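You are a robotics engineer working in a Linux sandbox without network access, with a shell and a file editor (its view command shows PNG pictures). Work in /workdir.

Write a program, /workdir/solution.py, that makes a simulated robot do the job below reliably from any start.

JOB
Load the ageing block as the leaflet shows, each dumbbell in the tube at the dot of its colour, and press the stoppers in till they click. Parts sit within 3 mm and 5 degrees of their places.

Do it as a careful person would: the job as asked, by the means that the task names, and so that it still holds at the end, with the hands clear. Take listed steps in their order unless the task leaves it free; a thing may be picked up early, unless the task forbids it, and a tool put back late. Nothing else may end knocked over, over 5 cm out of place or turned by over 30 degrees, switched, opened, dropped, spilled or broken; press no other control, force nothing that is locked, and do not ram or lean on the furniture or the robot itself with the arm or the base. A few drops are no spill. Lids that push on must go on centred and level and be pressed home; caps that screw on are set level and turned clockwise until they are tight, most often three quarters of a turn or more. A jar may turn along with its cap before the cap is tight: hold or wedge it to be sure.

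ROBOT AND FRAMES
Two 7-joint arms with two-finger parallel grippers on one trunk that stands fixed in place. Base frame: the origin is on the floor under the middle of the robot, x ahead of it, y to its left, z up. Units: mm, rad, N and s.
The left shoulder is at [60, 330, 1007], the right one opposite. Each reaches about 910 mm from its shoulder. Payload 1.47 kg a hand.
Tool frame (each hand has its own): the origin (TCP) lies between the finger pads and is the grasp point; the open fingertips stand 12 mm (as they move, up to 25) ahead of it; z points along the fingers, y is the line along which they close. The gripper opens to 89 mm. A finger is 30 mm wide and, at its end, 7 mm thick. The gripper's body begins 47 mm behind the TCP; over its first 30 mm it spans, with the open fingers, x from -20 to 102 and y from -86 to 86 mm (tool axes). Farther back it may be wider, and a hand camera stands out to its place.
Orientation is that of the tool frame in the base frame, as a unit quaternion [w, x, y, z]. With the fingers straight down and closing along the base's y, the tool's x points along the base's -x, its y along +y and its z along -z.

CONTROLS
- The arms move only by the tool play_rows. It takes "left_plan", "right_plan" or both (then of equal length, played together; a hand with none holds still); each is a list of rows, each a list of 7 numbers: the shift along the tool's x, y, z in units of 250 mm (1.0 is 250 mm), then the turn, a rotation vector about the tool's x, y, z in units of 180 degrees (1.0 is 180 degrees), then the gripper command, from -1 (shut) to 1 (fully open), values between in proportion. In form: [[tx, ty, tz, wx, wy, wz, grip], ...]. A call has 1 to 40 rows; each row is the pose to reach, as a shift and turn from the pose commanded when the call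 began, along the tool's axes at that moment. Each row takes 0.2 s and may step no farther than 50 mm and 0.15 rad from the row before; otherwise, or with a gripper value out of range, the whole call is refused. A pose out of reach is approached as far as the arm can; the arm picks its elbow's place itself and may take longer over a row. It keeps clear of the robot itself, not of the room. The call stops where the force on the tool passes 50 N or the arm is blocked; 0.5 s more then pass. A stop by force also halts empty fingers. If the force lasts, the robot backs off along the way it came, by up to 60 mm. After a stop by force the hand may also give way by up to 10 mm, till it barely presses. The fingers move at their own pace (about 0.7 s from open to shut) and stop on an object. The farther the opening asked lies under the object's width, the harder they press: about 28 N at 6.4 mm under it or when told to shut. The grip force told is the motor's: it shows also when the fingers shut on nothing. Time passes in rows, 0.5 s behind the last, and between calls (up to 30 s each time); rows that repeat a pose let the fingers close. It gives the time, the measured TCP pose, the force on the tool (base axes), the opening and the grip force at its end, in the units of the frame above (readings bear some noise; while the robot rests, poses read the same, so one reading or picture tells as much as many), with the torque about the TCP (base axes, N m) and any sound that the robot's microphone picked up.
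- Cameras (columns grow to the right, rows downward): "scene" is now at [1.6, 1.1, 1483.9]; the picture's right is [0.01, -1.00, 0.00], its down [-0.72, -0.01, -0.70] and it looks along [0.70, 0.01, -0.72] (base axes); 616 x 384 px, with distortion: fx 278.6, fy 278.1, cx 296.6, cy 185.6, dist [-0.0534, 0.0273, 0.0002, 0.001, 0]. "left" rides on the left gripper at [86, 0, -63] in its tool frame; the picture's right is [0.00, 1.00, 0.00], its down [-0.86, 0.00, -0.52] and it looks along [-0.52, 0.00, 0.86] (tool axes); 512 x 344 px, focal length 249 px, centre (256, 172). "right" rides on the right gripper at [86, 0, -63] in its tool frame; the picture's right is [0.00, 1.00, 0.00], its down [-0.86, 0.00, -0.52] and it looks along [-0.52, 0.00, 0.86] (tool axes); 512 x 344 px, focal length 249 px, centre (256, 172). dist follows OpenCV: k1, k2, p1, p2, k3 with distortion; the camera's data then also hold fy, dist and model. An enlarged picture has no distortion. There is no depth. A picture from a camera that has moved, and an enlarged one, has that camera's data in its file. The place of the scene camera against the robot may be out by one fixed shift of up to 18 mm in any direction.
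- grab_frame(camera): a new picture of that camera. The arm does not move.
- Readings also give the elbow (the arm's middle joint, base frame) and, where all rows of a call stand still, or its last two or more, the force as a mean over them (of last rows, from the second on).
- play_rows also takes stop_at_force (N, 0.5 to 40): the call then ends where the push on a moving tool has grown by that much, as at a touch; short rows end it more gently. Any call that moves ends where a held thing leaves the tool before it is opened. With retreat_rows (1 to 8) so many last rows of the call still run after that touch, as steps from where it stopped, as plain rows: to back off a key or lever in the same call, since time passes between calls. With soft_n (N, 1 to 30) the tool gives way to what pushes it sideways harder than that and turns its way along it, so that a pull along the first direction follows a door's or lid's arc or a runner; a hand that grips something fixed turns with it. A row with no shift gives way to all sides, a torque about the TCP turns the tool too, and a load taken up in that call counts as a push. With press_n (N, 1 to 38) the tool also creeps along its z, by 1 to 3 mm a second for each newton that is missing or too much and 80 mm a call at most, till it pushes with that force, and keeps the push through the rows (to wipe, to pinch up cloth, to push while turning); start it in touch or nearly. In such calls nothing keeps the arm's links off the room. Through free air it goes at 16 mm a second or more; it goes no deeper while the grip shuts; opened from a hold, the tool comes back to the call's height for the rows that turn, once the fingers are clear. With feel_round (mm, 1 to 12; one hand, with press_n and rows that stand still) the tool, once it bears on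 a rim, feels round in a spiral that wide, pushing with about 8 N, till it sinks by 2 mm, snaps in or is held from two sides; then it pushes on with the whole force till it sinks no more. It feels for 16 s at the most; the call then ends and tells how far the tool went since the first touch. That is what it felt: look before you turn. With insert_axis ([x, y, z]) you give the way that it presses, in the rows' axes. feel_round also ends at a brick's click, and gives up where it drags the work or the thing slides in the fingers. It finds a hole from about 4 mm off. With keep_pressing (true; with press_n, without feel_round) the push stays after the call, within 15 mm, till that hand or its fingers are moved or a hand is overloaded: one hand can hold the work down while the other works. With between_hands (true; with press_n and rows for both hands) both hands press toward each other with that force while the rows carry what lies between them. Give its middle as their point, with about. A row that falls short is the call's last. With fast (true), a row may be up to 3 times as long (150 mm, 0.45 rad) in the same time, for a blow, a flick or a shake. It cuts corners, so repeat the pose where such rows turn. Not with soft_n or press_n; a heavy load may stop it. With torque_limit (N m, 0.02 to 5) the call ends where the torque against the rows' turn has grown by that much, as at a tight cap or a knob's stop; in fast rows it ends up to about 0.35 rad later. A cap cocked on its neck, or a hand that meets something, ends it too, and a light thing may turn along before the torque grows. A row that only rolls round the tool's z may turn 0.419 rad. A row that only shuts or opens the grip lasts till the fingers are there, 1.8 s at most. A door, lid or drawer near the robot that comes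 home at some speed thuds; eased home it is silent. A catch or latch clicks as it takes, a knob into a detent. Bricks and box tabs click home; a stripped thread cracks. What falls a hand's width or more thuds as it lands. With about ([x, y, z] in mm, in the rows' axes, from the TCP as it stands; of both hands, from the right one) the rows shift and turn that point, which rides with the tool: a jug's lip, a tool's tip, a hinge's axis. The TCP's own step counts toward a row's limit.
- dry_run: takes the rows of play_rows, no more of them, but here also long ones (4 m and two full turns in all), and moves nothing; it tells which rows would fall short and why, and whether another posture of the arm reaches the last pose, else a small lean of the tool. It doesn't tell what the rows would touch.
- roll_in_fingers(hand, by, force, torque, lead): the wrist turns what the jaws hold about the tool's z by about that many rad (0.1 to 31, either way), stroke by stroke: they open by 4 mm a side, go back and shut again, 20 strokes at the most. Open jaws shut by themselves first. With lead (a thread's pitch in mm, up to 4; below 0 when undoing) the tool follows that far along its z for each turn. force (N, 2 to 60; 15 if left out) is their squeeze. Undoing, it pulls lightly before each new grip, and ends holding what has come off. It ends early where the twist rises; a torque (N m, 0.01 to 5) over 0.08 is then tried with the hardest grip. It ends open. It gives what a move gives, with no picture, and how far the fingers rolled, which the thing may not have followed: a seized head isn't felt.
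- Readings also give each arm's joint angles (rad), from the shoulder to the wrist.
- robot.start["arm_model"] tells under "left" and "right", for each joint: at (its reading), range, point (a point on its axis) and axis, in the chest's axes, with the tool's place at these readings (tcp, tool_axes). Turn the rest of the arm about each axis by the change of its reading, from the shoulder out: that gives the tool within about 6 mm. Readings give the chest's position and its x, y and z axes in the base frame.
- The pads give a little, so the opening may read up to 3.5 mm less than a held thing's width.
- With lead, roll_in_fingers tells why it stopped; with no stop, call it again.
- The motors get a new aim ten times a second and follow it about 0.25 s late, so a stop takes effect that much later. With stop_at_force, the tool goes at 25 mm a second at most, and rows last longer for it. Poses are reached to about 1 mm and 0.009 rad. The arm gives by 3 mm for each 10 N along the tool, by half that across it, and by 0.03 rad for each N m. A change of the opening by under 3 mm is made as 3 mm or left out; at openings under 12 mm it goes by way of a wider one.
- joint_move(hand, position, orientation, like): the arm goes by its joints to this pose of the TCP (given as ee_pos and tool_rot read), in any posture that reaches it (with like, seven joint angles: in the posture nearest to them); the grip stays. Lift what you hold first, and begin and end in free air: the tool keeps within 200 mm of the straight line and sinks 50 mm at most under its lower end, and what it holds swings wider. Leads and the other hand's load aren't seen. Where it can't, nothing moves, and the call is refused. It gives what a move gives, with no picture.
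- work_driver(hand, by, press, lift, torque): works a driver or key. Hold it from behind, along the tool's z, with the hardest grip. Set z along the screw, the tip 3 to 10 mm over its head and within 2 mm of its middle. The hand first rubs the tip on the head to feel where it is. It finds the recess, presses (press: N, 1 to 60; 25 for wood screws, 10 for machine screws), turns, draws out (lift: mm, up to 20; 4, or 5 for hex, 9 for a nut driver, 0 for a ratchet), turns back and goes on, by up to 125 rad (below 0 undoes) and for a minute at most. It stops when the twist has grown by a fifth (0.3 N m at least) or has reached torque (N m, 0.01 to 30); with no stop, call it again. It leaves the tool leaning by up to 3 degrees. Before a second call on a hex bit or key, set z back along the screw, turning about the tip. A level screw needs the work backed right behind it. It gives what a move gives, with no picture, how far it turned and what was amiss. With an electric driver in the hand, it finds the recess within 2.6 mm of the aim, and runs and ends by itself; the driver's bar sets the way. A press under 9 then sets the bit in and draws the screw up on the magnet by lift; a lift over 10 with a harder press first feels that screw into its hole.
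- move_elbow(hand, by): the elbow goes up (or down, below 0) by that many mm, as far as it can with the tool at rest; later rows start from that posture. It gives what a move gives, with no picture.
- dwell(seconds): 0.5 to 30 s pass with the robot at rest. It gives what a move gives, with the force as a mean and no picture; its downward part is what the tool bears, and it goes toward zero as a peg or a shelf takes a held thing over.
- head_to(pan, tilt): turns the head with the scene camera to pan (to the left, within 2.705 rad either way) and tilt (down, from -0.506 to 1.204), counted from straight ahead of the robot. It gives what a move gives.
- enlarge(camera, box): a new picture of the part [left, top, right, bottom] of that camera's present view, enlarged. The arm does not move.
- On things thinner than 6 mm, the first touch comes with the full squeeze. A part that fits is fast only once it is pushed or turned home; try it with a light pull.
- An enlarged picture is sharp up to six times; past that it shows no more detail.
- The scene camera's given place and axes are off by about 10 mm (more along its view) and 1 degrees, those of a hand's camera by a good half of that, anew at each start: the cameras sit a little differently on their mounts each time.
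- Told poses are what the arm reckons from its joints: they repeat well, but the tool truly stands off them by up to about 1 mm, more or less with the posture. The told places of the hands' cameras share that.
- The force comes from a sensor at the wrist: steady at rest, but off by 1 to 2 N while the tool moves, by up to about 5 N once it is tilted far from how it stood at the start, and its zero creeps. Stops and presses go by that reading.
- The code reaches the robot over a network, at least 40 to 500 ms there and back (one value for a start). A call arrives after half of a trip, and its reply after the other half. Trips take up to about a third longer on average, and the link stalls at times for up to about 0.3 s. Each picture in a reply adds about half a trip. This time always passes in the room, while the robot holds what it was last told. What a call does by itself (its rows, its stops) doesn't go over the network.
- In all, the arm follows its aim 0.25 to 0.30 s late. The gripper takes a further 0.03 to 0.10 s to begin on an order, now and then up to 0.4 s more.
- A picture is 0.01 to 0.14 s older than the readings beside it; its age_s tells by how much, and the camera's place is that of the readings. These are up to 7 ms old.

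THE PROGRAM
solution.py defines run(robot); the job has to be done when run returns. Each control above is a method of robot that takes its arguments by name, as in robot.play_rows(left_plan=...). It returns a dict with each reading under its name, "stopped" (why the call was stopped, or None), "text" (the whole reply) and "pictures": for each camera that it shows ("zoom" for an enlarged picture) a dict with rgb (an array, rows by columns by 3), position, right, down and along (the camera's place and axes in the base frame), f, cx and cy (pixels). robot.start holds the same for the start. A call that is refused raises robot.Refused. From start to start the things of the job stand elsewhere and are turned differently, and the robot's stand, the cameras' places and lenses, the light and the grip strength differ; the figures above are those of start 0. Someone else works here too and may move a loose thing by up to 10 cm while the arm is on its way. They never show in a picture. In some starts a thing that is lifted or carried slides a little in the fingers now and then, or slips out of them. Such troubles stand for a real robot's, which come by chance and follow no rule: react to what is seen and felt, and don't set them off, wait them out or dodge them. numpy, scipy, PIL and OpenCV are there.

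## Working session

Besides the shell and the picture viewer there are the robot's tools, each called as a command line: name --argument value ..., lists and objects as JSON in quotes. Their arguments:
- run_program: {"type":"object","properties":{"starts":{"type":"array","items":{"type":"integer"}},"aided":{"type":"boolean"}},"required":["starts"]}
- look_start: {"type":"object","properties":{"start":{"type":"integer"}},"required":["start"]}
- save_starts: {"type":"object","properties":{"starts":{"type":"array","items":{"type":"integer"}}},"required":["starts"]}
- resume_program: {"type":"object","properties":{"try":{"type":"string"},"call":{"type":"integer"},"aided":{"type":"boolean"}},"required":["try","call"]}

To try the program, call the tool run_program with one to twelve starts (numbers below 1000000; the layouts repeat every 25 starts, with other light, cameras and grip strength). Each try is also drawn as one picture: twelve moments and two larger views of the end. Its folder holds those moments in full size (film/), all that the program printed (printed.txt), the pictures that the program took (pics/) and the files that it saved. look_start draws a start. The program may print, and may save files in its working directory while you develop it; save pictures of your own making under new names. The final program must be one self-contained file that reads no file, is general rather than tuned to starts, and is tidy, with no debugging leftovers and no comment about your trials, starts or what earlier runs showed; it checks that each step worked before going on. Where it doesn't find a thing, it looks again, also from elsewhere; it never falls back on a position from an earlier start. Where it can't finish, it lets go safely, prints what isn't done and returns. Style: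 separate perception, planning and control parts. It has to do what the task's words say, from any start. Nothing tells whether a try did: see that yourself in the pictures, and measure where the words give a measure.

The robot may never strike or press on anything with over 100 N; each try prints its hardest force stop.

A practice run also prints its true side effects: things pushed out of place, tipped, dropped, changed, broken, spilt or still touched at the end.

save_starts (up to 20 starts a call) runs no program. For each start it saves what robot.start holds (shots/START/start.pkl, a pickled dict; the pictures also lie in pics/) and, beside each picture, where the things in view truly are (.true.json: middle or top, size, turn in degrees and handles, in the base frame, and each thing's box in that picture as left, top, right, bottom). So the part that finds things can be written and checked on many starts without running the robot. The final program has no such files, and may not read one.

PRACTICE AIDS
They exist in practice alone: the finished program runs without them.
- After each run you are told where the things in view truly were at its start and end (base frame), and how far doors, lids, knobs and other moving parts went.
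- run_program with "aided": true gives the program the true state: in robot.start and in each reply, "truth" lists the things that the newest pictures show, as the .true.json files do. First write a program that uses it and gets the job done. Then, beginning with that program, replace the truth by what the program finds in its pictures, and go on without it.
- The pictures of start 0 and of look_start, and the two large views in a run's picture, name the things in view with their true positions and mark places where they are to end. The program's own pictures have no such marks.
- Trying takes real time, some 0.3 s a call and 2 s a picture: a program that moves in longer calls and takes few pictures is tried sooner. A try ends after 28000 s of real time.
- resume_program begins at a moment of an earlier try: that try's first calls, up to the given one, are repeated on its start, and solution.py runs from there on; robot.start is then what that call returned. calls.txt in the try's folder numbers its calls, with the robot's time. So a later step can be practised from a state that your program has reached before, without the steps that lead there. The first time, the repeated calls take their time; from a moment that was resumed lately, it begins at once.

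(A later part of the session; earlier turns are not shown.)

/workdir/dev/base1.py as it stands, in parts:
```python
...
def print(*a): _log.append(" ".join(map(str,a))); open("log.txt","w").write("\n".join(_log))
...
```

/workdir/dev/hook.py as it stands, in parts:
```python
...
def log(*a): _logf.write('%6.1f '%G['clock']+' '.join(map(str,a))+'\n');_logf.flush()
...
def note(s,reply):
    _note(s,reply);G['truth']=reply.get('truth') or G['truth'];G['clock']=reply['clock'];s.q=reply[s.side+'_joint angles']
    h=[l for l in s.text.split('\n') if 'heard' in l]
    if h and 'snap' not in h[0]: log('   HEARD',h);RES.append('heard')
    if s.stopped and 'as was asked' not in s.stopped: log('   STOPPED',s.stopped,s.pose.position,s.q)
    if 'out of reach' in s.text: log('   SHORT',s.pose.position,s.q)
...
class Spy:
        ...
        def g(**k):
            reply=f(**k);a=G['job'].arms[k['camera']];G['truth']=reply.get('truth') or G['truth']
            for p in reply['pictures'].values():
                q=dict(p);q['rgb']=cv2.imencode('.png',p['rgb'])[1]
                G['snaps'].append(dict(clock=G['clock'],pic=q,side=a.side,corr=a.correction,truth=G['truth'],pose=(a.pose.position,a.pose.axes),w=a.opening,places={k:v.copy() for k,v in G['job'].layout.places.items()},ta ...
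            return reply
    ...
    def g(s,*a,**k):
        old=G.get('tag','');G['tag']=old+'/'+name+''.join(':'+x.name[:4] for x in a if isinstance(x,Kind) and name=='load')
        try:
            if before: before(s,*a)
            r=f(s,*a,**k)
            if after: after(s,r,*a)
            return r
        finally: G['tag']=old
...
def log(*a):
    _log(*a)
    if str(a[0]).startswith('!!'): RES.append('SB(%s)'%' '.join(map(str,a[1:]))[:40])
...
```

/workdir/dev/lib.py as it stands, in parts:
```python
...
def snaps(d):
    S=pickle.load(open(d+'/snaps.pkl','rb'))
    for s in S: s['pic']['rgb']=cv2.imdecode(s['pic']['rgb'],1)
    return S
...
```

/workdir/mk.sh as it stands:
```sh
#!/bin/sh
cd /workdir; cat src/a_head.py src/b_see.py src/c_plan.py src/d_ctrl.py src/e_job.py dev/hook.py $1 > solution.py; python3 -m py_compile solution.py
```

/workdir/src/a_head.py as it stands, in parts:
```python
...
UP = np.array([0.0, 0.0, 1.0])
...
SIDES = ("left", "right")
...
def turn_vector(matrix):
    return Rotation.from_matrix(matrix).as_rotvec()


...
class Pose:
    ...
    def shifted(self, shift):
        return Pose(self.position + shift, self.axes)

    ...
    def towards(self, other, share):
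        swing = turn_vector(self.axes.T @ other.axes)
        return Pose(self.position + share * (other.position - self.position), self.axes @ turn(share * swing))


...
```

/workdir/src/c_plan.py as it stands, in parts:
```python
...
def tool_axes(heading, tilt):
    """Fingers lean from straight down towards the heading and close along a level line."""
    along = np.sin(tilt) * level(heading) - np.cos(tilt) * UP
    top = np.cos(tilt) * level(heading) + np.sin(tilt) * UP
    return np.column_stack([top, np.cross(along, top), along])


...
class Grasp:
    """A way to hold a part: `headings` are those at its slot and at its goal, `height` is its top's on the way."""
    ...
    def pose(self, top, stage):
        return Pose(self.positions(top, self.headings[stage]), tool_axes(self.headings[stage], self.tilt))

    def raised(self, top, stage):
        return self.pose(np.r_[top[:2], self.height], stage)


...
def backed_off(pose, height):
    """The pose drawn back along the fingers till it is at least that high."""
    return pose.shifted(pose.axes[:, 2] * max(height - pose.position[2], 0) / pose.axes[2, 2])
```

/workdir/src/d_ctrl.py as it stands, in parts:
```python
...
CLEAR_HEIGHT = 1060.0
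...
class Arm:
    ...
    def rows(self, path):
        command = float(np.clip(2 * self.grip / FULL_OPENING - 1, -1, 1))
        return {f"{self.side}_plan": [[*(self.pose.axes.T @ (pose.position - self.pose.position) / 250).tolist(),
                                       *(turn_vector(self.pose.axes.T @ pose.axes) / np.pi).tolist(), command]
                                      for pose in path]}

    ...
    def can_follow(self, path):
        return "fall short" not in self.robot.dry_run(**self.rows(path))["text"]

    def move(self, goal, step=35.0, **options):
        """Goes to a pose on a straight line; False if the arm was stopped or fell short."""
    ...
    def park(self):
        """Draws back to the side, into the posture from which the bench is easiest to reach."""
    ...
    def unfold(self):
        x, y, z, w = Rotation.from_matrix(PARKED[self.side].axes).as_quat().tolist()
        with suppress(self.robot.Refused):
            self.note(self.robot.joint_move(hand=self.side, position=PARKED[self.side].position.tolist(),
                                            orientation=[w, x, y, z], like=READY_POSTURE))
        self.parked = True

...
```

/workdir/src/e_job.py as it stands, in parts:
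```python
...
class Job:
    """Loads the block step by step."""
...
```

```bash
cd /workdir; for s in 50 51 54 61 58; do echo "== $s"; awk '/ (tube|dumbbell|stopper|vent pipe|thermometer) [0-9] (left|right)/{g=$0} /SHORT|STOPPED|HEARD/{ if(g!=last) print g; last=g; print}' runs/025_start$s/log.txt | cut -c1-190 | head -12; done
```

```text
== 50
1150.9 vent pipe 3 right t31 h75>55 c1 w7 z1084
1177.6    SHORT [ 580.3  155.3 1096.7] [3.063, -0.96, -1.618, 1.229, -1.077, 1.194, 0.19]
== 51
1195.0 stopper 3 right t40 h10>20 c0 w34 z1002
1222.6    SHORT [ 604.7  150.1 1020.4] [3.06, -1.091, -1.59, 1.461, -1.71, 1.267, 1.133]
1285.9 stopper 3 right t40 h10>20 c0 w34 z1002
1313.0    SHORT [ 605.1  150.1 1018.1] [3.061, -1.15, -1.534, 1.466, -1.778, 1.318, 1.127]
1374.3 stopper 3 right t40 h10>20 c0 w34 z1002
1403.7    SHORT [ 604.2  149.7 1015.8] [3.058, -1.115, -1.573, 1.47, -1.74, 1.285, 1.131]
1466.3 stopper 3 right t40 h10>20 c0 w34 z1002
1493.6    SHORT [ 604.6  150.7 1019.8] [3.061, -1.147, -1.534, 1.461, -1.766, 1.316, 1.122]
1663.5 vent pipe 2 right t40 h20>35 c0 w7 z1084
1694.3    SHORT [ 651.1  136.7 1094.3] [3.061, -1.04, -1.593, 1.225, -1.457, 1.141, 0.63]
1759.8 vent pipe 2 right t40 h20>35 c0 w7 z1084
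1792.7    SHORT [ 650.9  136.9 1096.4] [3.063, -1.026, -1.609, 1.223, -1.442, 1.133, 0.632]
== 54
 335.5 dumbbell 1 left t80 h-19>32 c11 w12.3 z1033
 358.4    SHORT [ 669.2  -23.9 1044.5] [3.058, -1.299, -1.573, 1.669, -2.662, 1.946, 1.677]
1160.5 dumbbell 0 left t31 h-19>32 c2 w12.3 z1033
1183.1    SHORT [ 645.3   12.9 1054.2] [3.061, -1.002, -1.581, 1.215, -1.581, 1.787, 1.578]
== 61
 646.1 vent pipe 0 right t40 h20>35 c0 w7 z1047
 681.4    SHORT [ 664.8  137.6 1058.5] [3.06, -1.114, -1.6, 1.239, -1.534, 1.108, 0.649]
 725.8 vent pipe 0 right t40 h20>35 c0 w7 z1047
 759.0    SHORT [ 664.8  138.6 1059. ] [3.061, -1.119, -1.595, 1.237, -1.538, 1.11, 0.653]
 813.5 vent pipe 0 right t40 h20>35 c0 w7 z1047
 846.8    SHORT [ 663.3  139.9 1058.1] [3.061, -1.108, -1.609, 1.241, -1.522, 1.098, 0.646]
 898.6 vent pipe 0 right t40 h20>35 c0 w7 z1047
 931.7    SHORT [ 664.2  138.1 1057.5] [3.06, -1.112, -1.606, 1.237, -1.524, 1.105, 0.646]
 975.8 vent pipe 0 right t40 h20>35 c0 w7 z1047
1008.1    SHORT [ 664.7  138.2 1058.5] [3.06, -1.129, -1.581, 1.239, -1.553, 1.121, 0.654]
1063.4 vent pipe 0 right t40 h20>35 c0 w7 z1047
1097.1    SHORT [ 665.   138.4 1058.6] [3.056, -1.127, -1.585, 1.246, -1.56, 1.114, 0.661]
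== 58
 511.0 dumbbell 3 left t31 h12>36 c1 w12.3 z1033
 532.3    STOPPED stopped in row 5 (left hand): the held thing left the tool; the commanded pose is now the measured one [ 644.4  226.3 1054.4] [1.307, 0.182, -1.1, 1.859, -0.251, 0.792, 0.8
```

```bash
cd /workdir && for s in 50 51 53 56 57 61; do echo "== $s"; awk '/ (tube|dumbbell|stopper|vent pipe|thermometer) [0-9] (left|right)/{g=$0} /track/{t=$0; split($0,a," "); if(!(w)){} } /isn.t where it was/{print g; print p} {if($0~/track (block|tray|rack)/){n=split($0,a," "); split(a[n-1],b,"/"); if(b[1]<=0.3||b[1]<=b[2]-0.07||a[n]<=0.3) p=$0}}' runs/025_start$s/log.txt | cut -c1-150 | head -4; done; cat runs/025_start*/log.txt | grep track | awk '{split($(NF-1),b,"/"); printf "%s %.1f\n",$3,b[1]}' | sort | uniq -c | tr '\n' ';'
```

```text
== 50
 656.8 stopper 2 left t31 h-45>-20 c0 w34 z988

1283.5 thermometer 0 right t80 h25>80 c14 w36 z1085
1286.8   track tray [-0.76  1.12  0.   -0.  ] 0.29/0.31 0.24
== 51
 856.2 stopper 1 left t31 h-40>-20 c0 w34 z987
 889.6   track block [0.41 0.07 0.   0.  ] 0.33/0.33 0.29
== 53
 140.9 tube 3 left t40 h-5>-20 c0 w30 z1080
 176.3   track block [ 0.59 -0.1   0.    0.  ] 0.31/0.31 0.26
 231.3 tube 3 left t40 h-10>-20 c0 w30 z1080
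 266.0   track block [ 0.18 -0.46  0.    0.  ] 0.28/0.28 0.24
== 56
 639.7 stopper 0 right t40 h20>25 c0 w34 z987
 664.3   track block [-0.17 -0.66  0.    0.01] 0.21/0.21 0.22
 719.4 stopper 0 right t40 h25>30 c0 w34 z987
 752.4   track tray [-1.26  0.75  0.    0.  ] 0.34/0.34 0.30
== 57
 564.1 stopper 0 right t40 h35>40 c0 w34 z988
 591.3   track block [-0.55 -0.55  0.    0.  ] 0.25/0.25 0.25
== 61
1681.3 stopper 2 left t40 h-50>-20 c0 w34 z987
1717.8   track block [-0.16 -1.3   0.   -0.  ] 0.31/0.31 0.28
1785.8 stopper 2 left t40 h-50>-20 c0 w34 z987
1823.2   track block [ 0.02  0.03  0.   -0.  ] 0.30/0.30 0.27
      5 block 0.2;     13 block 0.3;     10 block 0.4;     18 block 0.5;     30 block 0.6;     45 block 0.7;     51 block 0.8;     51 block 0.9;     41 block 1.0;     66 block 1.1;     36 block 1.2;      3 rack 0.4;      3 rack 0.5;      1 rack 0.6;     14 rack 0.8;     24 rack 0.9;     35 rack 1.0;      8 rack 1.1;      1 tray 0.2;     12 tray 0.3;     15 tray 0.4;     22 tray 0.5;     13 tray 0.6;     25 tray 0.7;     16 tray 0.8;     44 tray 0.9;     74 tray 1.0;      8 tray 1.1;      1 tray 1.2;
```

```bash
cd /workdir && cat > dev/x5.py <<'E'
def run(robot):
    job=Job(robot);np.set_printoptions(precision=1)
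    for side in SIDES: log(side,[j['range'] for j in robot.start['arm_model'][side]['joints']] if isinstance(robot.start['arm_model'][side],dict) and 'joints' in robot.start['arm_model'][side] else robot.start['arm_model'][side])
    for a in job.arms.values(): a.unfold()
    cases=[('right',40,10,20,(612,-101),(606,169),1002,34,11),('right',40,20,35,(732,-134),(666,143),1047,7,17),('left',31,-19,32,(618,199),(645,-9),1033,12,8),('left',80,-19,32,(635,251),(672,-50),1033,12,8),('right',31,75,55,(685,-170),(565,203),1084,7,17)]
    def jm(arm,pose,like):
        x,y,z,w=Rotation.from_matrix(pose.axes).as_quat().tolist()
        try: arm.note(robot.joint_move(hand=arm.side,position=pose.position.tolist(),orientation=[w,x,y,z],like=like))
        except robot.Refused as e: log('refused',str(e)[:150])
    for mode in (0,1,2):
      for side,t,h0,h1,a,b,z,w,d in cases:
        arm=job.arms[side];g=Grasp(side,w,d,np.radians(t),z,np.radians([h0,h1]));sg=1 if side=='left' else -1
        s,e=g.raised(np.array(a,float),0),g.raised(np.array(b,float),1);o=[]
        q=lambda: o.append('%s'%np.array(arm.q))
        if mode==1: jm(arm,Pose(np.array([620,sg*450.,1080]),tool_axes(sg*0.2,np.radians(40))),[sg*.2,.3,0,1.5,0,.8,0])
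        q()
        arm.move(backed_off(s,CLEAR_HEIGHT));q()
        if mode==2: jm(arm,arm.pose,[0,.3,0,1.5,0,.8,0]);q()
        arm.move(s);arm.move(s.shifted(-30*UP),step=3);arm.move(s,step=3);q()
        r=arm.move(e,step=30);q();log(mode,side,t,r,*o)
        arm.park()
E
./mk.sh dev/x5.py
```

```text
(no output)
```

run_program --starts '[51]' --aided true

```text
start 51: the program ran to its end; ended at 358 s after 132 calls; force stops 0; side effects: none; picture: runs/026_start51/film.png
truly, at the start (base frame, mm): ageing block middle [658.0, 159.0, 855.0], turned 161.0 degrees; ageing tube middle [651.0, 483.0, 888.0], turned -90.0 degrees; small dumbbell middle [571.0, 375.0, 875.0], turned -90.0 degrees; vent pipe middle [680.0, -67.0, 873.0], turned -70.0 degrees; ageing tube middle [650.0, 429.0, 888.0], turned -90.0 degrees; small dumbbell middle [572.0, 483.0, 875.0], turned -90.0 degrees; vent pipe middle [695.0, -108.0, 873.0], turned -70.0 degrees; ageing tube middle [650.0, 375.0, 888.0], turned -90.0 degrees; small dumbbell middle [571.0, 321.0, 875.0], turned -90.0 degrees; vent pipe middle [710.0, -149.0, 873.0], turned -70.0 degrees; ageing tube middle [650.0, 321.0, 888.0], turned -90.0 degrees; small dumbbell middle [571.0, 429.0, 875.0], turned -90.0 degrees; vent pipe middle [725.0, -191.0, 873.0], turned -70.0 degrees; dial thermometer middle [740.0, -233.0, 875.0], turned -70.0 degrees; stopper middle [612.0, -101.0, 851.0], turned -70.0 degrees; stopper middle [630.0, -152.0, 851.0], turned -70.0 degrees
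truly, at the end (base frame, mm): ageing block middle [658.0, 159.0, 855.0], turned 161.0 degrees; ageing tube middle [651.0, 483.0, 888.0], turned -90.0 degrees; small dumbbell middle [571.0, 375.0, 875.0], turned -90.0 degrees; vent pipe middle [680.0, -67.0, 873.0], turned -70.0 degrees; ageing tube middle [650.0, 429.0, 888.0], turned -90.0 degrees; small dumbbell middle [572.0, 483.0, 875.0], turned -90.0 degrees; vent pipe middle [695.0, -108.0, 873.0], turned -70.0 degrees; ageing tube middle [650.0, 375.0, 888.0], turned -90.0 degrees; small dumbbell middle [571.0, 321.0, 875.0], turned -90.0 degrees; vent pipe middle [710.0, -149.0, 873.0], turned -70.0 degrees; ageing tube middle [650.0, 321.0, 888.0], turned -90.0 degrees; small dumbbell middle [571.0, 429.0, 875.0], turned -90.0 degrees; vent pipe middle [725.0, -191.0, 873.0], turned -70.0 degrees; dial thermometer middle [740.0, -233.0, 875.0], turned -70.0 degrees; stopper middle [612.0, -101.0, 851.0], turned -70.0 degrees; stopper middle [630.0, -152.0, 851.0], turned -70.0 degrees
```

```bash
cd /workdir && cut -c1-900 runs/026_start51/log.txt | head -1; tail -n +3 runs/026_start51/log.txt | grep -v SHORT | sed 's/  */ /g' | cut -c1-260
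```

```text
   0.0 left {'at': [-0.44419, -0.28222, -0.40055, 1.92457, -0.10943, 1.48056, 2.32094], 'range': [[-3.05433, 3.05433], [-2.02458, 2.05949], [-3.05433, 3.05433], [-0.05236, 3.15905], [-3.05433, 3.05433], [-1.65806, 3.10669], [-3.05433, 3.05433]], 'point': [[60.0, 330.0, 0.0], [60.0, 330.0, 0.0], [-13.7, 294.9, 281.4], [19.5, 333.4, 294.9], [250.7, 593.8, 340.0], [250.7, 593.8, 340.0], [302.4, 649.2, 242.8]], 'axis': [[0.0, 0.0, -1.0], [-0.4297, 0.9029, 0.0], [0.2514, 0.1196, -0.9605], [-0.7339, 0.6705, -0.1086], [-0.679, -0.7283, 0.0923], [-0.7314, 0.6819, 0.0002], [0.0016, 0.0014, 1.0]], 'slides': [False, False, False, False, False, False, False], 'tcp': [302.1, 649.0, 93.0], 'tool_axes': [[-1.0, 0.0003, 0.0016], [0.0003, 1.0, -0.0014], [-0.0016, -0.0014, -1.0]]}
 19.9 0 right 40 True [ 0.8 -1. -0.5 2.3 -0.6 1.3 0.4] [ 1.1 -0.2 -0.6 2.2 -0.6 0.5 0.7] [ 1.1 0. -0.7 2.2 -0.4 0.3 0.6] [ 1.1 0.5 -0.4 1.5 -0.2 0.5 0.6]
 40.0 0 right 40 True [ 0.9 -1. -0.5 2.2 -0.7 1.3 0.4] [ 2.6 -0.5 -2.1 1.7 -0.7 0.6 0.3] [ 2.6 -0.5 -2.1 1.7 -0.7 0.5 0.3] [ 3.1 -1.1 -1.6 1.2 -1.5 1.1 0.6]
 61.4 0 left 31 True [ 0.8 -1. -0.5 2.2 -0.7 1.3 0.4] [ 1.6 -0.3 -1.3 2. -0.4 0.6 0.1] [ 1.6 -0.2 -1.3 2. -0.3 0.6 0.1] [ 1.3 0.8 -1.1 1.1 0.3 1.2 1. ]
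 84.3 0 left 80 False [ 0.8 -1. -0.5 2.2 -0.7 1.3 0.4] [ 1.2 -1.3 -1.3 2.6 -2.6 0.4 1.5] [ 1.6 -1.3 -1.4 2.4 -2.7 0.5 1.5] [ 3.1 -1.3 -1.5 1.7 -2.7 2.1 1.7]
 106.0 0 right 31 False [ 0.8 -1. -0.5 2.2 -0.6 1.3 0.4] [ 2.4 -0.9 -1.7 1.2 -0.5 1.3 -0.8] [ 2.4 -0.9 -1.7 1.2 -0.5 1.3 -0.8] [ 3.1 -1. -1.6 1.2 -1.1 1.2 0.2]
 127.8 1 right 40 True [-0.2 -0.1 0. 2.2 0. 0.4 -0. ] [-0.1 -0.2 0.5 2.2 -0.3 0.4 0.5] [-0.1 0. 0.5 2.2 -0.5 0.3 0.7] [ 0.4 0.6 0.6 1.4 -0.9 0.7 1. ]
 150.9 1 right 40 True [-0.2 -0.1 0. 2.2 0. 0.4 -0. ] [ 0.1 0.3 0.2 1.7 -0. 0.5 -0. ] [ 0.1 0.3 0.2 1.7 -0. 0.5 -0.1] [ 0.5 0.6 0.2 1.3 -0.3 0.6 0.2]
 173.2 1 left 31 True [-0.2 -0.1 -0. 2.2 0. 0.4 -0. ] [ 0. -0.1 0.2 2. 0.1 0.6 -0.2] [ 0. -0. 0.2 2.1 0.1 0.6 -0.2] [ 0.5 0.6 0.2 1.1 -0.7 1.4 1.4]
 197.6 1 left 80 False [-0.2 -0.1 -0. 2.2 0. 0.4 -0. ] [ 1.3 -0.8 -1.2 2.9 0.1 -0.8 -0.8] [ 1.8 -0.8 -1.6 2.6 0.1 -0.8 -0.8] [ 3.1 -1.1 -1.8 1.8 0.7 -1.6 -1.2]
 225.7 1 right 31 True [-0.2 -0.1 -0. 2.2 0. 0.4 -0. ] [ 0. 0.4 0.1 1.2 0.5 1.3 -1.3] [ 0. 0.4 0.1 1.2 0.5 1.3 -1.3] [ 0.7 0.5 0.1 1.1 0. 0.9 -0.2]
 249.6 2 right 40 True [ 0.8 -1. -0.5 2.2 -0.6 1.3 0.4] [ 1. -0.2 -0.6 2.2 -0.6 0.5 0.7] [ 0.5 -0.1 -0. 2.2 -0.4 0.4 0.6] [ 0.4 0. -0. 2.2 -0.5 0.3 0.6] [ 0.7 0.5 0.1 1.5 -0.6 0.6 0.8]
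 273.7 2 right 40 True [ 0.8 -0.9 -0.5 2.2 -0.6 1.3 0.4] [ 2.6 -0.5 -2.2 1.7 -0.6 0.5 0.3] [ 0.4 0.3 -0.1 1.7 0.1 0.5 -0.2] [ 0.3 0.3 -0.1 1.7 0.2 0.4 -0.2] [ 0.7 0.5 -0. 1.3 -0.1 0.6 0.1]
 294.9 2 left 31 True [ 0.8 -1. -0.5 2.2 -0.7 1.3 0.4] [ 1.6 -0.3 -1.3 2. -0.4 0.7 0.1] [ 0.2 -0.1 0. 2.1 0.1 0.6 -0.2] [ 0.2 -0. 0. 2.1 0.1 0.6 -0.2] [ 0.6 0.6 0.1 1.1 -0.6 1.3 1.4]
 320.0 2 left 80 False [ 0.8 -1. -0.5 2.2 -0.7 1.3 0.4] [ 1.2 -1.3 -1.3 2.6 -2.6 0.4 1.4] [ 1.5 -1.2 -1.1 2.8 0.5 -0.9 -1.3] [ 1.9 -1.1 -1.4 2.6 0.4 -0.9 -1.3] [ 3.1 -1.1 -1.8 1.8 0.7 -1.7 -1.2]
 350.1 2 right 31 True [ 0.8 -1. -0.5 2.2 -0.6 1.3 0.4] [ 2.4 -0.9 -1.7 1.2 -0.5 1.3 -0.8] [-0.4 0.5 0.7 1.2 0.1 1.2 -1.1] [-0.4 0.5 0.7 1.3 0.2 1.2 -1.1] [ 0.4 0.6 0.5 1.2 -0.3 0.9 -0. ]
```

```bash
cd /workdir && cat > dev/x5.py <<'E'
def fine(poses,n=40):
    L=[max(np.linalg.norm(b.position-a.position)/45,np.linalg.norm(turn_vector(a.axes.T@b.axes))/0.14) for a,b in zip(poses,poses[1:])]
    out=[]
    for a,b,l in zip(poses,poses[1:],L):
        c=int(l*min((n-len(L))/sum(L),2))+1;out+=[a.towards(b,(k+1)/c) for k in range(c)]
    return out
def run(robot):
    job=Job(robot);np.set_printoptions(precision=1)
    for a in job.arms.values(): a.unfold()
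    cases=[('right',40,10,20,(612,-101),(606,169),1002,34,11),('right',40,20,35,(732,-134),(666,143),1047,7,17),('left',80,-19,32,(635,251),(672,-50),1033,12,8),('right',31,75,55,(685,-170),(565,203),1084,7,17),('right',80,25,80,(695,-214),(757,140),1085,36,10),('left',68,-19,32,(635,251),(672,-20),1033,12,8)]
    def jm(arm,pose,like):
        x,y,z,w=Rotation.from_matrix(pose.axes).as_quat().tolist()
        try: arm.note(robot.joint_move(hand=arm.side,position=pose.position.tolist(),orientation=[w,x,y,z],like=like))
        except robot.Refused as e: log('refused',str(e)[:150])
    for mode in (0,1,2):
      for side,t,h0,h1,a,b,z,w,d in cases:
        if mode==2 and t<60: continue
        arm=job.arms[side];g=Grasp(side,w,d,np.radians(t),z,np.radians([h0,h1]));sg=1 if side=='left' else -1
        s,e=g.raised(np.array(a,float),0),g.raised(np.array(b,float),1);o=[]
        q=lambda: o.append('%s'%np.array(arm.q))
        if mode>=1: jm(arm,Pose(np.array([620,sg*450.,1080]),tool_axes(sg*0.2,np.radians(40))),[-.2,0,0,2.2,0,.4,0])
        P=[arm.pose,backed_off(s,CLEAR_HEIGHT),s,s.shifted(-30*UP),s,e]
        t1=robot.dry_run(**arm.rows(P[1:]))['text'];t2=robot.dry_run(**arm.rows(fine(P)))['text']
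        arm.move(backed_off(s,CLEAR_HEIGHT));q()
        arm.move(s);arm.move(s.shifted(-30*UP),step=3);arm.move(s,step=3)
        if mode==2: q();arm.note(robot.move_elbow(hand=side,by=300))
        q();t3=robot.dry_run(**arm.rows(fine([arm.pose,e],16)))['text']
        r=arm.move(e,step=30);q();log(mode,side,t,r,['fall short' not in x for x in (t1,t2,t3)],*o)
        if not r: log('TXT',t2[:400].replace('\n',' '),'||',t3[:400].replace('\n',' '),'||',[l for l in arm.text.split('\n') if 'reach' in l])
        arm.park()
E
./mk.sh dev/x5.py
```

```text
(no output)
```

run_program --starts '[51]' --aided true

```text
start 51: the program ran to its end; ended at 385 s after 179 calls; force stops 0; side effects: none; picture: runs/027_start51/film.png
truly, at the start (base frame, mm): ageing block middle [658.0, 159.0, 855.0], turned 161.0 degrees; ageing tube middle [651.0, 483.0, 888.0], turned -90.0 degrees; small dumbbell middle [571.0, 375.0, 875.0], turned -90.0 degrees; vent pipe middle [680.0, -67.0, 873.0], turned -70.0 degrees; ageing tube middle [650.0, 429.0, 888.0], turned -90.0 degrees; small dumbbell middle [572.0, 483.0, 875.0], turned -90.0 degrees; vent pipe middle [695.0, -108.0, 873.0], turned -70.0 degrees; ageing tube middle [650.0, 375.0, 888.0], turned -90.0 degrees; small dumbbell middle [571.0, 321.0, 875.0], turned -90.0 degrees; vent pipe middle [710.0, -149.0, 873.0], turned -70.0 degrees; ageing tube middle [650.0, 321.0, 888.0], turned -90.0 degrees; small dumbbell middle [571.0, 429.0, 875.0], turned -90.0 degrees; vent pipe middle [725.0, -191.0, 873.0], turned -70.0 degrees; dial thermometer middle [740.0, -233.0, 875.0], turned -70.0 degrees; stopper middle [612.0, -101.0, 851.0], turned -70.0 degrees; stopper middle [630.0, -152.0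, 851.0], turned -70.0 degrees
truly, at the end (base frame, mm): ageing block middle [658.0, 159.0, 855.0], turned 161.0 degrees; ageing tube middle [651.0, 483.0, 888.0], turned -90.0 degrees; small dumbbell middle [571.0, 375.0, 875.0], turned -90.0 degrees; vent pipe middle [680.0, -67.0, 873.0], turned -70.0 degrees; ageing tube middle [650.0, 429.0, 888.0], turned -90.0 degrees; small dumbbell middle [572.0, 483.0, 875.0], turned -90.0 degrees; vent pipe middle [695.0, -108.0, 873.0], turned -70.0 degrees; ageing tube middle [650.0, 375.0, 888.0], turned -90.0 degrees; small dumbbell middle [571.0, 321.0, 875.0], turned -90.0 degrees; vent pipe middle [710.0, -149.0, 873.0], turned -70.0 degrees; ageing tube middle [650.0, 321.0, 888.0], turned -90.0 degrees; small dumbbell middle [571.0, 429.0, 875.0], turned -90.0 degrees; vent pipe middle [725.0, -191.0, 873.0], turned -70.0 degrees; dial thermometer middle [740.0, -233.0, 875.0], turned -70.0 degrees; stopper middle [612.0, -101.0, 851.0], turned -70.0 degrees; stopper middle [630.0, -152.0, 851.0], turned -70.0 degrees
```

```bash
cd /workdir && cat runs/027_start51/log.txt | grep -v SHORT | sed 's/  */ /g' | cut -c1-700
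```

```text
 21.6 0 right 40 True [True, True, True] [ 1.1 -0.2 -0.6 2.2 -0.6 0.5 0.7] [ 1.1 0. -0.7 2.2 -0.4 0.3 0.6] [ 1.1 0.5 -0.5 1.5 -0.2 0.5 0.6]
 43.8 0 right 40 True [True, True, True] [ 2.6 -0.5 -2.1 1.7 -0.7 0.6 0.3] [ 2.6 -0.5 -2.1 1.7 -0.7 0.6 0.4] [ 3.1 -1.1 -1.7 1.2 -1.5 1.1 0.6]
 67.1 0 left 80 False [False, False, False] [ 1.2 -1.3 -1.3 2.6 -2.6 0.4 1.5] [ 1.6 -1.3 -1.4 2.4 -2.7 0.5 1.5] [ 3.1 -1.2 -1.6 1.7 -2.6 2. 1.8]
 67.1 TXT left hand would fall short: row 36, 37, 38 (row 36: joint 1 at its end (1 is at the shoulder); short by 4.0 mm and 0.017 rad; another posture of the arm reaches the last pose) || left hand would fall short: row 13, 14, 15 (row 13: joint 1 at its end (1 is at the shoulder); short by 4.0 mm and 0.017 rad; another posture of the arm reaches the last pose) || ['left hand out of reach, approached as far as the arm can: row 10 (row 10: joint 1 at its end (1 is at the shoulder); short by 18.0 mm and 0.052 rad)']
 89.4 0 right 31 False [True, True, False] [ 2.4 -0.9 -1.7 1.2 -0.5 1.3 -0.8] [ 2.4 -0.9 -1.7 1.2 -0.5 1.3 -0.8] [ 3.1 -1. -1.6 1.2 -1.1 1.2 0.2]
 89.4 TXT every row is in reach || right hand would fall short: row 14, 15, 16 (row 14: joint 1 at its end (1 is at the shoulder); short by 3.0 mm and 0.0 rad; another posture of the arm reaches the last pose) || ['right hand out of reach, approached as far as the arm can: row 13 (row 13: joint 1 at its end (1 is at the shoulder); short by 22.0 mm and 0.017 rad)']
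 112.4 0 right 80 True [True, True, True] [ 0.8 0.5 -1.1 2.1 -0.8 -1. 0.9] [ 0.8 0.5 -1.1 2.1 -0.8 -1.1 0.9] [-0.1 1.6 1.9 0.9 -0.8 0.7 -1. ]
 137.6 0 left 68 True [True, True, True] [ 0.5 -0.1 -0.6 2.5 -0.9 -0.6 0.5] [ 0.4 0. -0.6 2.4 -0.8 -0.6 0.5] [ 1.6 1.2 -1.4 1.4 0. 0.8 1.3]
 163.8 1 right 40 True [True, True, True] [-0.1 -0.2 0.5 2.2 -0.3 0.4 0.5] [-0.1 0. 0.5 2.2 -0.5 0.3 0.7] [ 0.4 0.6 0.5 1.4 -0.9 0.7 1. ]
 187.7 1 right 40 True [True, True, True] [ 0.1 0.3 0.2 1.7 -0. 0.5 -0.1] [ 0.1 0.3 0.2 1.7 -0. 0.4 -0.1] [ 0.5 0.6 0.2 1.3 -0.3 0.6 0.2]
 214.3 1 left 80 False [False, True, False] [ 1.3 -0.8 -1.2 2.9 0.1 -0.8 -0.9] [ 1.8 -0.8 -1.6 2.6 0.1 -0.8 -0.9] [ 3.1 -1.1 -1.8 1.8 0.7 -1.7 -1.2]
 214.3 TXT every row is in reach || left hand would fall short: row 9, 10, 11, 12, 13, 14, 15 (row 9: joint 1, 6 at its end (1 is at the shoulder); short by 12.0 mm and 0.035 rad; another posture of the arm reaches the last pose) || ['left hand out of reach, approached as far as the arm can: row 7 (row 7: joint 1, 6 at its end (1 is at the shoulder); short by 23.0 mm and 0.07 rad)']
 240.7 1 right 31 True [True, True, True] [ 0. 0.4 0.1 1.2 0.5 1.3 -1.3] [ 0. 0.4 0.1 1.2 0.5 1.3 -1.3] [ 0.7 0.5 0.1 1.1 0. 0.9 -0.2]
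 263.9 1 right 80 True [True, True, True] [ 0.4 0. -0.3 2.1 2.4 0.5 -2.5] [ 0.4 0. -0.3 2.1 2.4 0.4 -2.5] [ 0.5 1. -0.2 0.8 1.7 1.1 -1.7]
 289.4 1 left 68 True [True, True, True] [ 1.5 -0.6 -1.1 2.6 0.6 -0.5 -1.1] [ 1.7 -0.6 -1.3 2.5 0.5 -0.5 -1. ] [ 1.6 1.4 -1.7 1.4 0.5 0.9 1.1]
 317.9 2 left 80 False [True, True, False] [ 1.3 -0.8 -1.2 2.9 0.1 -0.8 -0.8] [ 1.8 -0.8 -1.6 2.6 0.1 -0.8 -0.8] [ 2. -0.3 -2. 2.6 -0.3 -0.9 -0.1] [ 3.1 -1.1 -1.8 1.8 0.7 -1.6 -1.2]
 317.9 TXT every row is in reach || left hand would fall short: row 9, 10, 11, 12, 13, 14, 15 (row 9: joint 1, 6 at its end (1 is at the shoulder); short by 11.0 mm and 0.035 rad; another posture of the arm reaches the last pose) || ['left hand out of reach, approached as far as the arm can: row 7 (row 7: joint 1, 6 at its end (1 is at the shoulder); short by 23.0 mm and 0.07 rad)']
 346.1 2 right 80 True [True, True, True] [ 0.5 0. -0.3 2.1 2.4 0.4 -2.5] [ 0.5 0. -0.3 2.1 2.4 0.5 -2.5] [ 0.5 0. -0.3 2.1 2.4 0.5 -2.5] [ 0.5 1. -0.2 0.8 1.7 1.1 -1.7]
 373.6 2 left 68 True [True, True, True] [ 1.5 -0.6 -1.1 2.6 0.6 -0.5 -1.1] [ 1.7 -0.7 -1.3 2.5 0.6 -0.5 -1.1] [ 1.5 -0.2 -1.6 2.5 -0.5 -0.5 0.1] [ 1.6 1.3 -1.6 1.4 0.3 0.9 1.1]
```

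```bash
cd /workdir && cat > dev/mv.py <<'E'
exec(open('dev/lib.py').read())
S=snaps(sys.argv[1]);last=None
for s in S:
    t=[t for t in s['truth'] if t['name']==sys.argv[2]]
    if t:
        c=(t[0]['centre'],t[0]['yaw'],t[0]['tilt'])
        if last is None or np.abs(np.array(c[0])-last[0]).max()>1.5 or abs(c[2]-last[2])>1: print('%.0f'%s['clock'],s['tag'][-30:],c);last=c
E
for s in 50 51 61; do echo == $s; python3 dev/mv.py runs/025_start$s "dial thermometer" | head -8; done; echo; awk '$1>1195 && $1<1290' runs/025_start51/log.txt | cut -c1-150; echo; awk '$1>1930' runs/025_start58/log.txt | cut -c1-150
```

```text
== 50
9  ([695.0, -214.0, 875.0], -78.0, 2)
1187 /load:vent/put_back/follow ([693.0, -213.0, 875.0], -78.0, 2)
== 51
10  ([740.0, -233.0, 875.0], -70.0, 2)
1232 /load:stop/put_back/follow ([740.0, -232.0, 874.0], -70.0, 0)
1802 /load:vent/put_back/follow ([740.0, -229.0, 874.0], -70.0, 0)
1901 /load:vent/put_back/follow ([741.0, -225.0, 874.0], -70.0, 0)
2036 /load:vent/follow ([740.0, -223.0, 874.0], -69.0, 2)
2099 /load:ther/put_back/follow ([740.0, -224.0, 918.0], -70.0, 1)
2124 /load:ther/find ([739.0, -223.0, 875.0], -70.0, 1)
2196 /load:ther/put_back/follow ([739.0, -223.0, 916.0], -70.0, 1)
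== 61
10  ([709.0, -310.0, 875.0], -97.0, 2)
892 stand_up/look_into_tube/follow ([710.0, -308.0, 875.0], -97.0, 2)
1056 stand_up/look_into_tube/follow ([710.0, -306.0, 874.0], -97.0, 3)
2864 /load:vent/find ([709.0, -304.0, 874.0], -96.0, 3)
3372 /load:vent/put_back/follow ([709.0, -302.0, 874.0], -96.0, 3)
3581 /load:ther/follow ([572.0, 109.0, 926.0], -71.0, 3)
3595 /load:ther/locate ([571.0, 109.0, 875.0], -71.0, 2)

1198.3   track tray [ 1.04 -0.08  0.   -0.  ] 0.77/0.77 0.70
1202.7   locate stopper [0.57 0.61 0.  ] 1.15 1.00
1222.6    SHORT [ 604.7  150.1 1020.4] [3.06, -1.091, -1.59, 1.461, -1.71, 1.267, 1.133]
1232.2   track tray [-0.07  1.31  0.    0.  ] 0.29/0.29 0.22
1239.3   insert [0. 0. 0.] 4 0.2 [-0.2 -0.5  0. ]
1244.2 !! SETBACK stopper 3 the arm fell short
1256.7   see block [657.18 159.36 830.14   2.8 ] 0.98 0.84 [0.11 0.05]
1262.1   track block [ 0.02 -0.03  0.   -0.  ] 1.00/1.00 0.78
1262.1   locate stopper [-2.12 -2.06  0.  ] 0.30 0.38
1273.5   see tray [ 669.43 -165.14  830.14    5.05] 0.92 0.77 [-0.01  0.63]
1280.5   locate stopper [-0.96  0.67  0.  ] 1.16 1.00
1285.9 stopper 3 right t40 h10>20 c0 w34 z1002
1289.4   track tray [-0.12 -0.41  0.   -0.  ] 0.79/0.79 0.71

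1932.8   locate thermometer [-0.29 -1.83  0.  ] 1.17 0.72
1956.8   track block [ 0.19  1.14  0.   -0.  ] 0.77/0.77 0.75
1956.8   held insert [ 0.48  1.89 -2.51] 4 w 36.0
1962.0   insert [0. 0. 0.] 4 42.9 [3.2 1.1 3.3]
1963.3   insert [0. 0. 0.] 8 42.8 [3.7 0.9 3.6]
1968.4   insert [2. 0. 0.] 4 42.6 [3.2 0.7 3.3]
1969.7   insert [2. 0. 0.] 8 42.4 [3.3 0.7 3.1]
1974.6   insert [1.   1.73 0.  ] 4 42.3 [3.4 1.4 3.2]
1976.0   insert [1.   1.73 0.  ] 8 41.9 [3.2 1.1 3.3]
1981.0   insert [-1.    1.73  0.  ] 4 41.7 [3.4 0.8 3. ]
1982.5   insert [-1.    1.73  0.  ] 8 41.0 [3.5 1.  3.1]
1987.6   insert [-2.  0.  0.] 4 40.5 [3.3 1.4 2.7]
1989.0   insert [-2.  0.  0.] 8 39.5 [3.4 1.3 3.2]
1994.4   insert [-1.   -1.73  0.  ] 4 39.1 [3.3 1.1 2.4]
1995.9   insert [-1.   -1.73  0.  ] 8 37.6 [3.4 1.2 2.8]
2001.3   insert [ 1.   -1.73  0.  ] 4 36.9 [3.2 1.6 2.4]
2004.9   insert [ 1.   -1.73  0.  ] 8 1.0 [2.9 2.6 5.4]
2007.3   locate thermometer [-1.87  0.01  0.  ] 0.49 0.15
2009.6   placed thermometer 0 None
```

```bash
cd /workdir && for d in runs/020_start3? runs/025_start*; do awk -v d=${d#runs/} '/ thermometer [0-9] (left|right)/{on=1;s=d" "$4" "$5" "$6} on&&/locate therm/{s=s" LOC"$4$5","$6$7" "$(NF-1)"/"$NF} on&&/held/{$1="";s=s$0} on&&/  insert/&&n++<3{s=s" INS"$6"/"$7"/"$8} /placed therm/{$1="";print s $0;on=0}' $d/log.txt; done | sed 's/  */ /g; s/array//; s/placed thermometer 0//; s/held insert//' | cut -c1-230; echo; cat runs/025_start*/log.txt | awk '/ (tube|dumbbell|stopper|vent pipe|thermometer) [0-9] (left|right)/{k=$2} /  insert \[0. 0. 0.\] 4/{n[k]++; if($7>2) {m[k]++; v[k]=v[k]" "$7}} /  insert \[2. 0. 0.\] 4/{r[k]++} END{for(k in n) print k,n[k],m[k],"ring",r[k],v[k]}'; cat runs/025_start*/log.txt | grep "locate" | awk '{printf "%s %.1f/%.1f\n",$3,$(NF-1),$NF}' | sort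 | uniq -c | awk '{printf "%s %s:%s; ",$2,$3,$1}'
```

```text
020_start30 right t40 h15>65 LOC[0.010.79,0.] 1.12/0.68  [ 1.91 -2.44 -2.38] 3 w 35.3 INS4/0.6/[-1.7 LOC[-1.132.55,0.] 0.94/1.00  (([ 1.67, -1.02, -1.17]), 2, 70)
020_start34 right t40 h20>60 LOC[0.21,-1.640. 1.16/0.73  [ 0.2 3.02 -2.08] 3 w 35.5 INS4/42.8/[ INS8/42.7/[ INS4/0.9/[ LOC[1.96,-0.90. 0.91/1.00  (([ 1.81, 1.61, -0.63]), 2, 27)
025_start50 right t80 h25>80 LOC[0.33,-5.480. 0.13/0.08 LOC[0.11,-0.210. 1.14/0.67  None
025_start51 right t40 h25>15 LOC[-0.69-0.07,0.] 0.97/1.00  [ 0.86 -0.58 -0.78] 3 w 35.9 LOC[-1.062.89,0.] 0.15/0.10 LOC[0.971.38,0.] 1.14/0.68  None
025_start52 right t68 h20>85 LOC[-0.06-1.03,0.] 1.02/0.68  [-0.26 -1.68 -0.46] 0 w 35.8 INS4/-0.7/[-0.4 LOC[-0.02-0.01,0.] 1.08/0.72  (([ 0.51, -1.05, -1.92]), 0, 1)
025_start53 right t31 h5>0 LOC[0.12,-1.560. 1.00/1.00  [-2.06 2.3 -1.8 ] 3 w 36.0 INS4/0.7/[-0.3 LOC[-0.07-2.15,0.] 1.00/1.00  (([-1.51, 1.51, -0.52]), 2, -71)
025_start54 right t55 h10>80 LOC[1.46,-0.540. 1.05/0.92  [ 0.25 0.42 -1.58] 2 w 35.5 INS4/0.1/[ LOC[1.142.16,0.] 1.02/0.75  (([ 1.58, 0.81, -0.8 ]), 2, 56)
025_start56 right t31 h5>25 LOC[-0.250.02,0.] 0.91/0.58  [ 1.9 1.48 -1.6 ] 1 w 36.0 INS4/1.0/[-0.4 LOC[-1.73-1.64,0.] 1.00/0.70  (([ 1.17, -0.18, -0.9 ]), 2, 71)
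025_start57 right t31 h15>55 LOC[-2.53-1.1,0.] 0.97/1.00  [ 0.85 2.26 -2.2 ] 1 w 36.0 INS4/0.4/[ LOC[-0.251.68,0.] 0.87/1.00  (([ 0.68, -0.28, -1.06]), 2, 49)
025_start58 left t48 h-40>-20 LOC[-0.29-1.83,0.] 1.17/0.72  [ 0.48 1.89 -2.51] 4 w 36.0 INS4/42.9/[3.2 INS8/42.8/[3.7 INS4/42.6/[3.2 LOC[-1.870.01,0.] 0.49/0.15  None
025_start60 right t40 h15>70 LOC[0.16,-1.30. 1.18/0.72  [-0.87 1.83 -1.78] 3 w 36.1 INS4/42.1/[0.1 INS8/42.1/[0.2 INS4/0.8/[ LOC[2.25,-1.650. 0.87/0.58  (([ 2.34, 1.89, -1.85]), 3, 34)
025_start61 right t31 h10>35 LOC[-0.56-0.61,0.] 0.96/1.00  [-0.04 -0.35 -1.1 ] 3 w 35.6 INS4/-0.0/[ LOC[0.4,-1.110. 0.99/0.60  (([ 0.56, -1.28, -0.9 ]), 2, 90)

thermometer 12 2 ring 2  42.9 42.1
dumbbell 38  ring  
stopper 50 4 ring   2.8 2.1 2.6 3.0
tube 43 6 ring   4.6 18.9 19.5 40.7 38.7 37.9
vent 88 9 ring 6  24.4 28.6 27.6 30.8 28.9 29.2 28.7 28.4 28.4
dumbbell 1.0/0.8:1; dumbbell 1.0/0.9:1; dumbbell 1.0/1.0:2; dumbbell 1.1/0.9:3; dumbbell 1.1/1.0:7; dumbbell 1.2/0.8:1; dumbbell 1.2/0.9:10; dumbbell 1.2/1.0:13; dumbbell 1.3/1.0:1; stopper 0.1/0.1:2; stopper 0.1/0.2:1; stopper 0.1/0.3:1; stopper 0.3/0.3:12; stopper 0.3/0.4:2; stopper 0.4/0.3:2; stopper 1.0/0.7:2; stopper 1.0/0.9:1; stopper 1.0/1.0:2; stopper 1.1/0.9:1; stopper 1.1/1.0:37; stopper 1.2/0.9:1; stopper 1.2/1.0:58; stopper 1.3/1.0:2; thermometer 0.1/0.1:8; thermometer 0.5/0.1:1; thermometer 0.9/0.6:2; thermometer 0.9/1.0:1; thermometer 1.0/0.6:1; thermometer 1.0/0.7:2; thermometer 1.0/0.8:1; thermometer 1.0/1.0:5; thermometer 1.1/0.7:6; thermometer 1.1/0.9:1; thermometer 1.1/1.0:1; thermometer 1.2/0.7:7; tube 0.3/0.1:3; tube 0.3/0.2:1; tube 0.5/0.5:1; tube 0.6/0.5:2; tube 0.6/0.6:13; tube 0.7/0.4:1; tube 0.7/0.5:9; tube 0.7/0.6:25; tube 0.7/0.7:2; tube 0.8/0.6:26; tube 0.8/0.7:3; tube 0.9/0.6:2; tube 0.9/0.7:1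; tube 1.0/0.6:1; vent 0.1/0.2:1; vent 0.1/0.3:1; vent 0.3/0.2:1; vent 0.4/0.2:5; vent 0.4/0.3:5; vent 0.4/0.4:5; vent 0.5/0.3:2; vent 0.5/0.5:1; vent 0.7/0.4:1; vent 0.7/0.7:1; vent 0.8/0.7:1; vent 0.8/0.8:2; vent 0.9/0.8:3; vent 1.0/0.8:2; vent 1.0/0.9:10; vent 1.0/1.0:12; vent 1.1/0.8:7; vent 1.1/0.9:45; vent 1.1/1.0:11; vent 1.2/0.7:1; vent 1.2/0.8:4; vent 1.2/0.9:20; vent 1.2/1.0:15; vent 1.3/0.9:2; 
```

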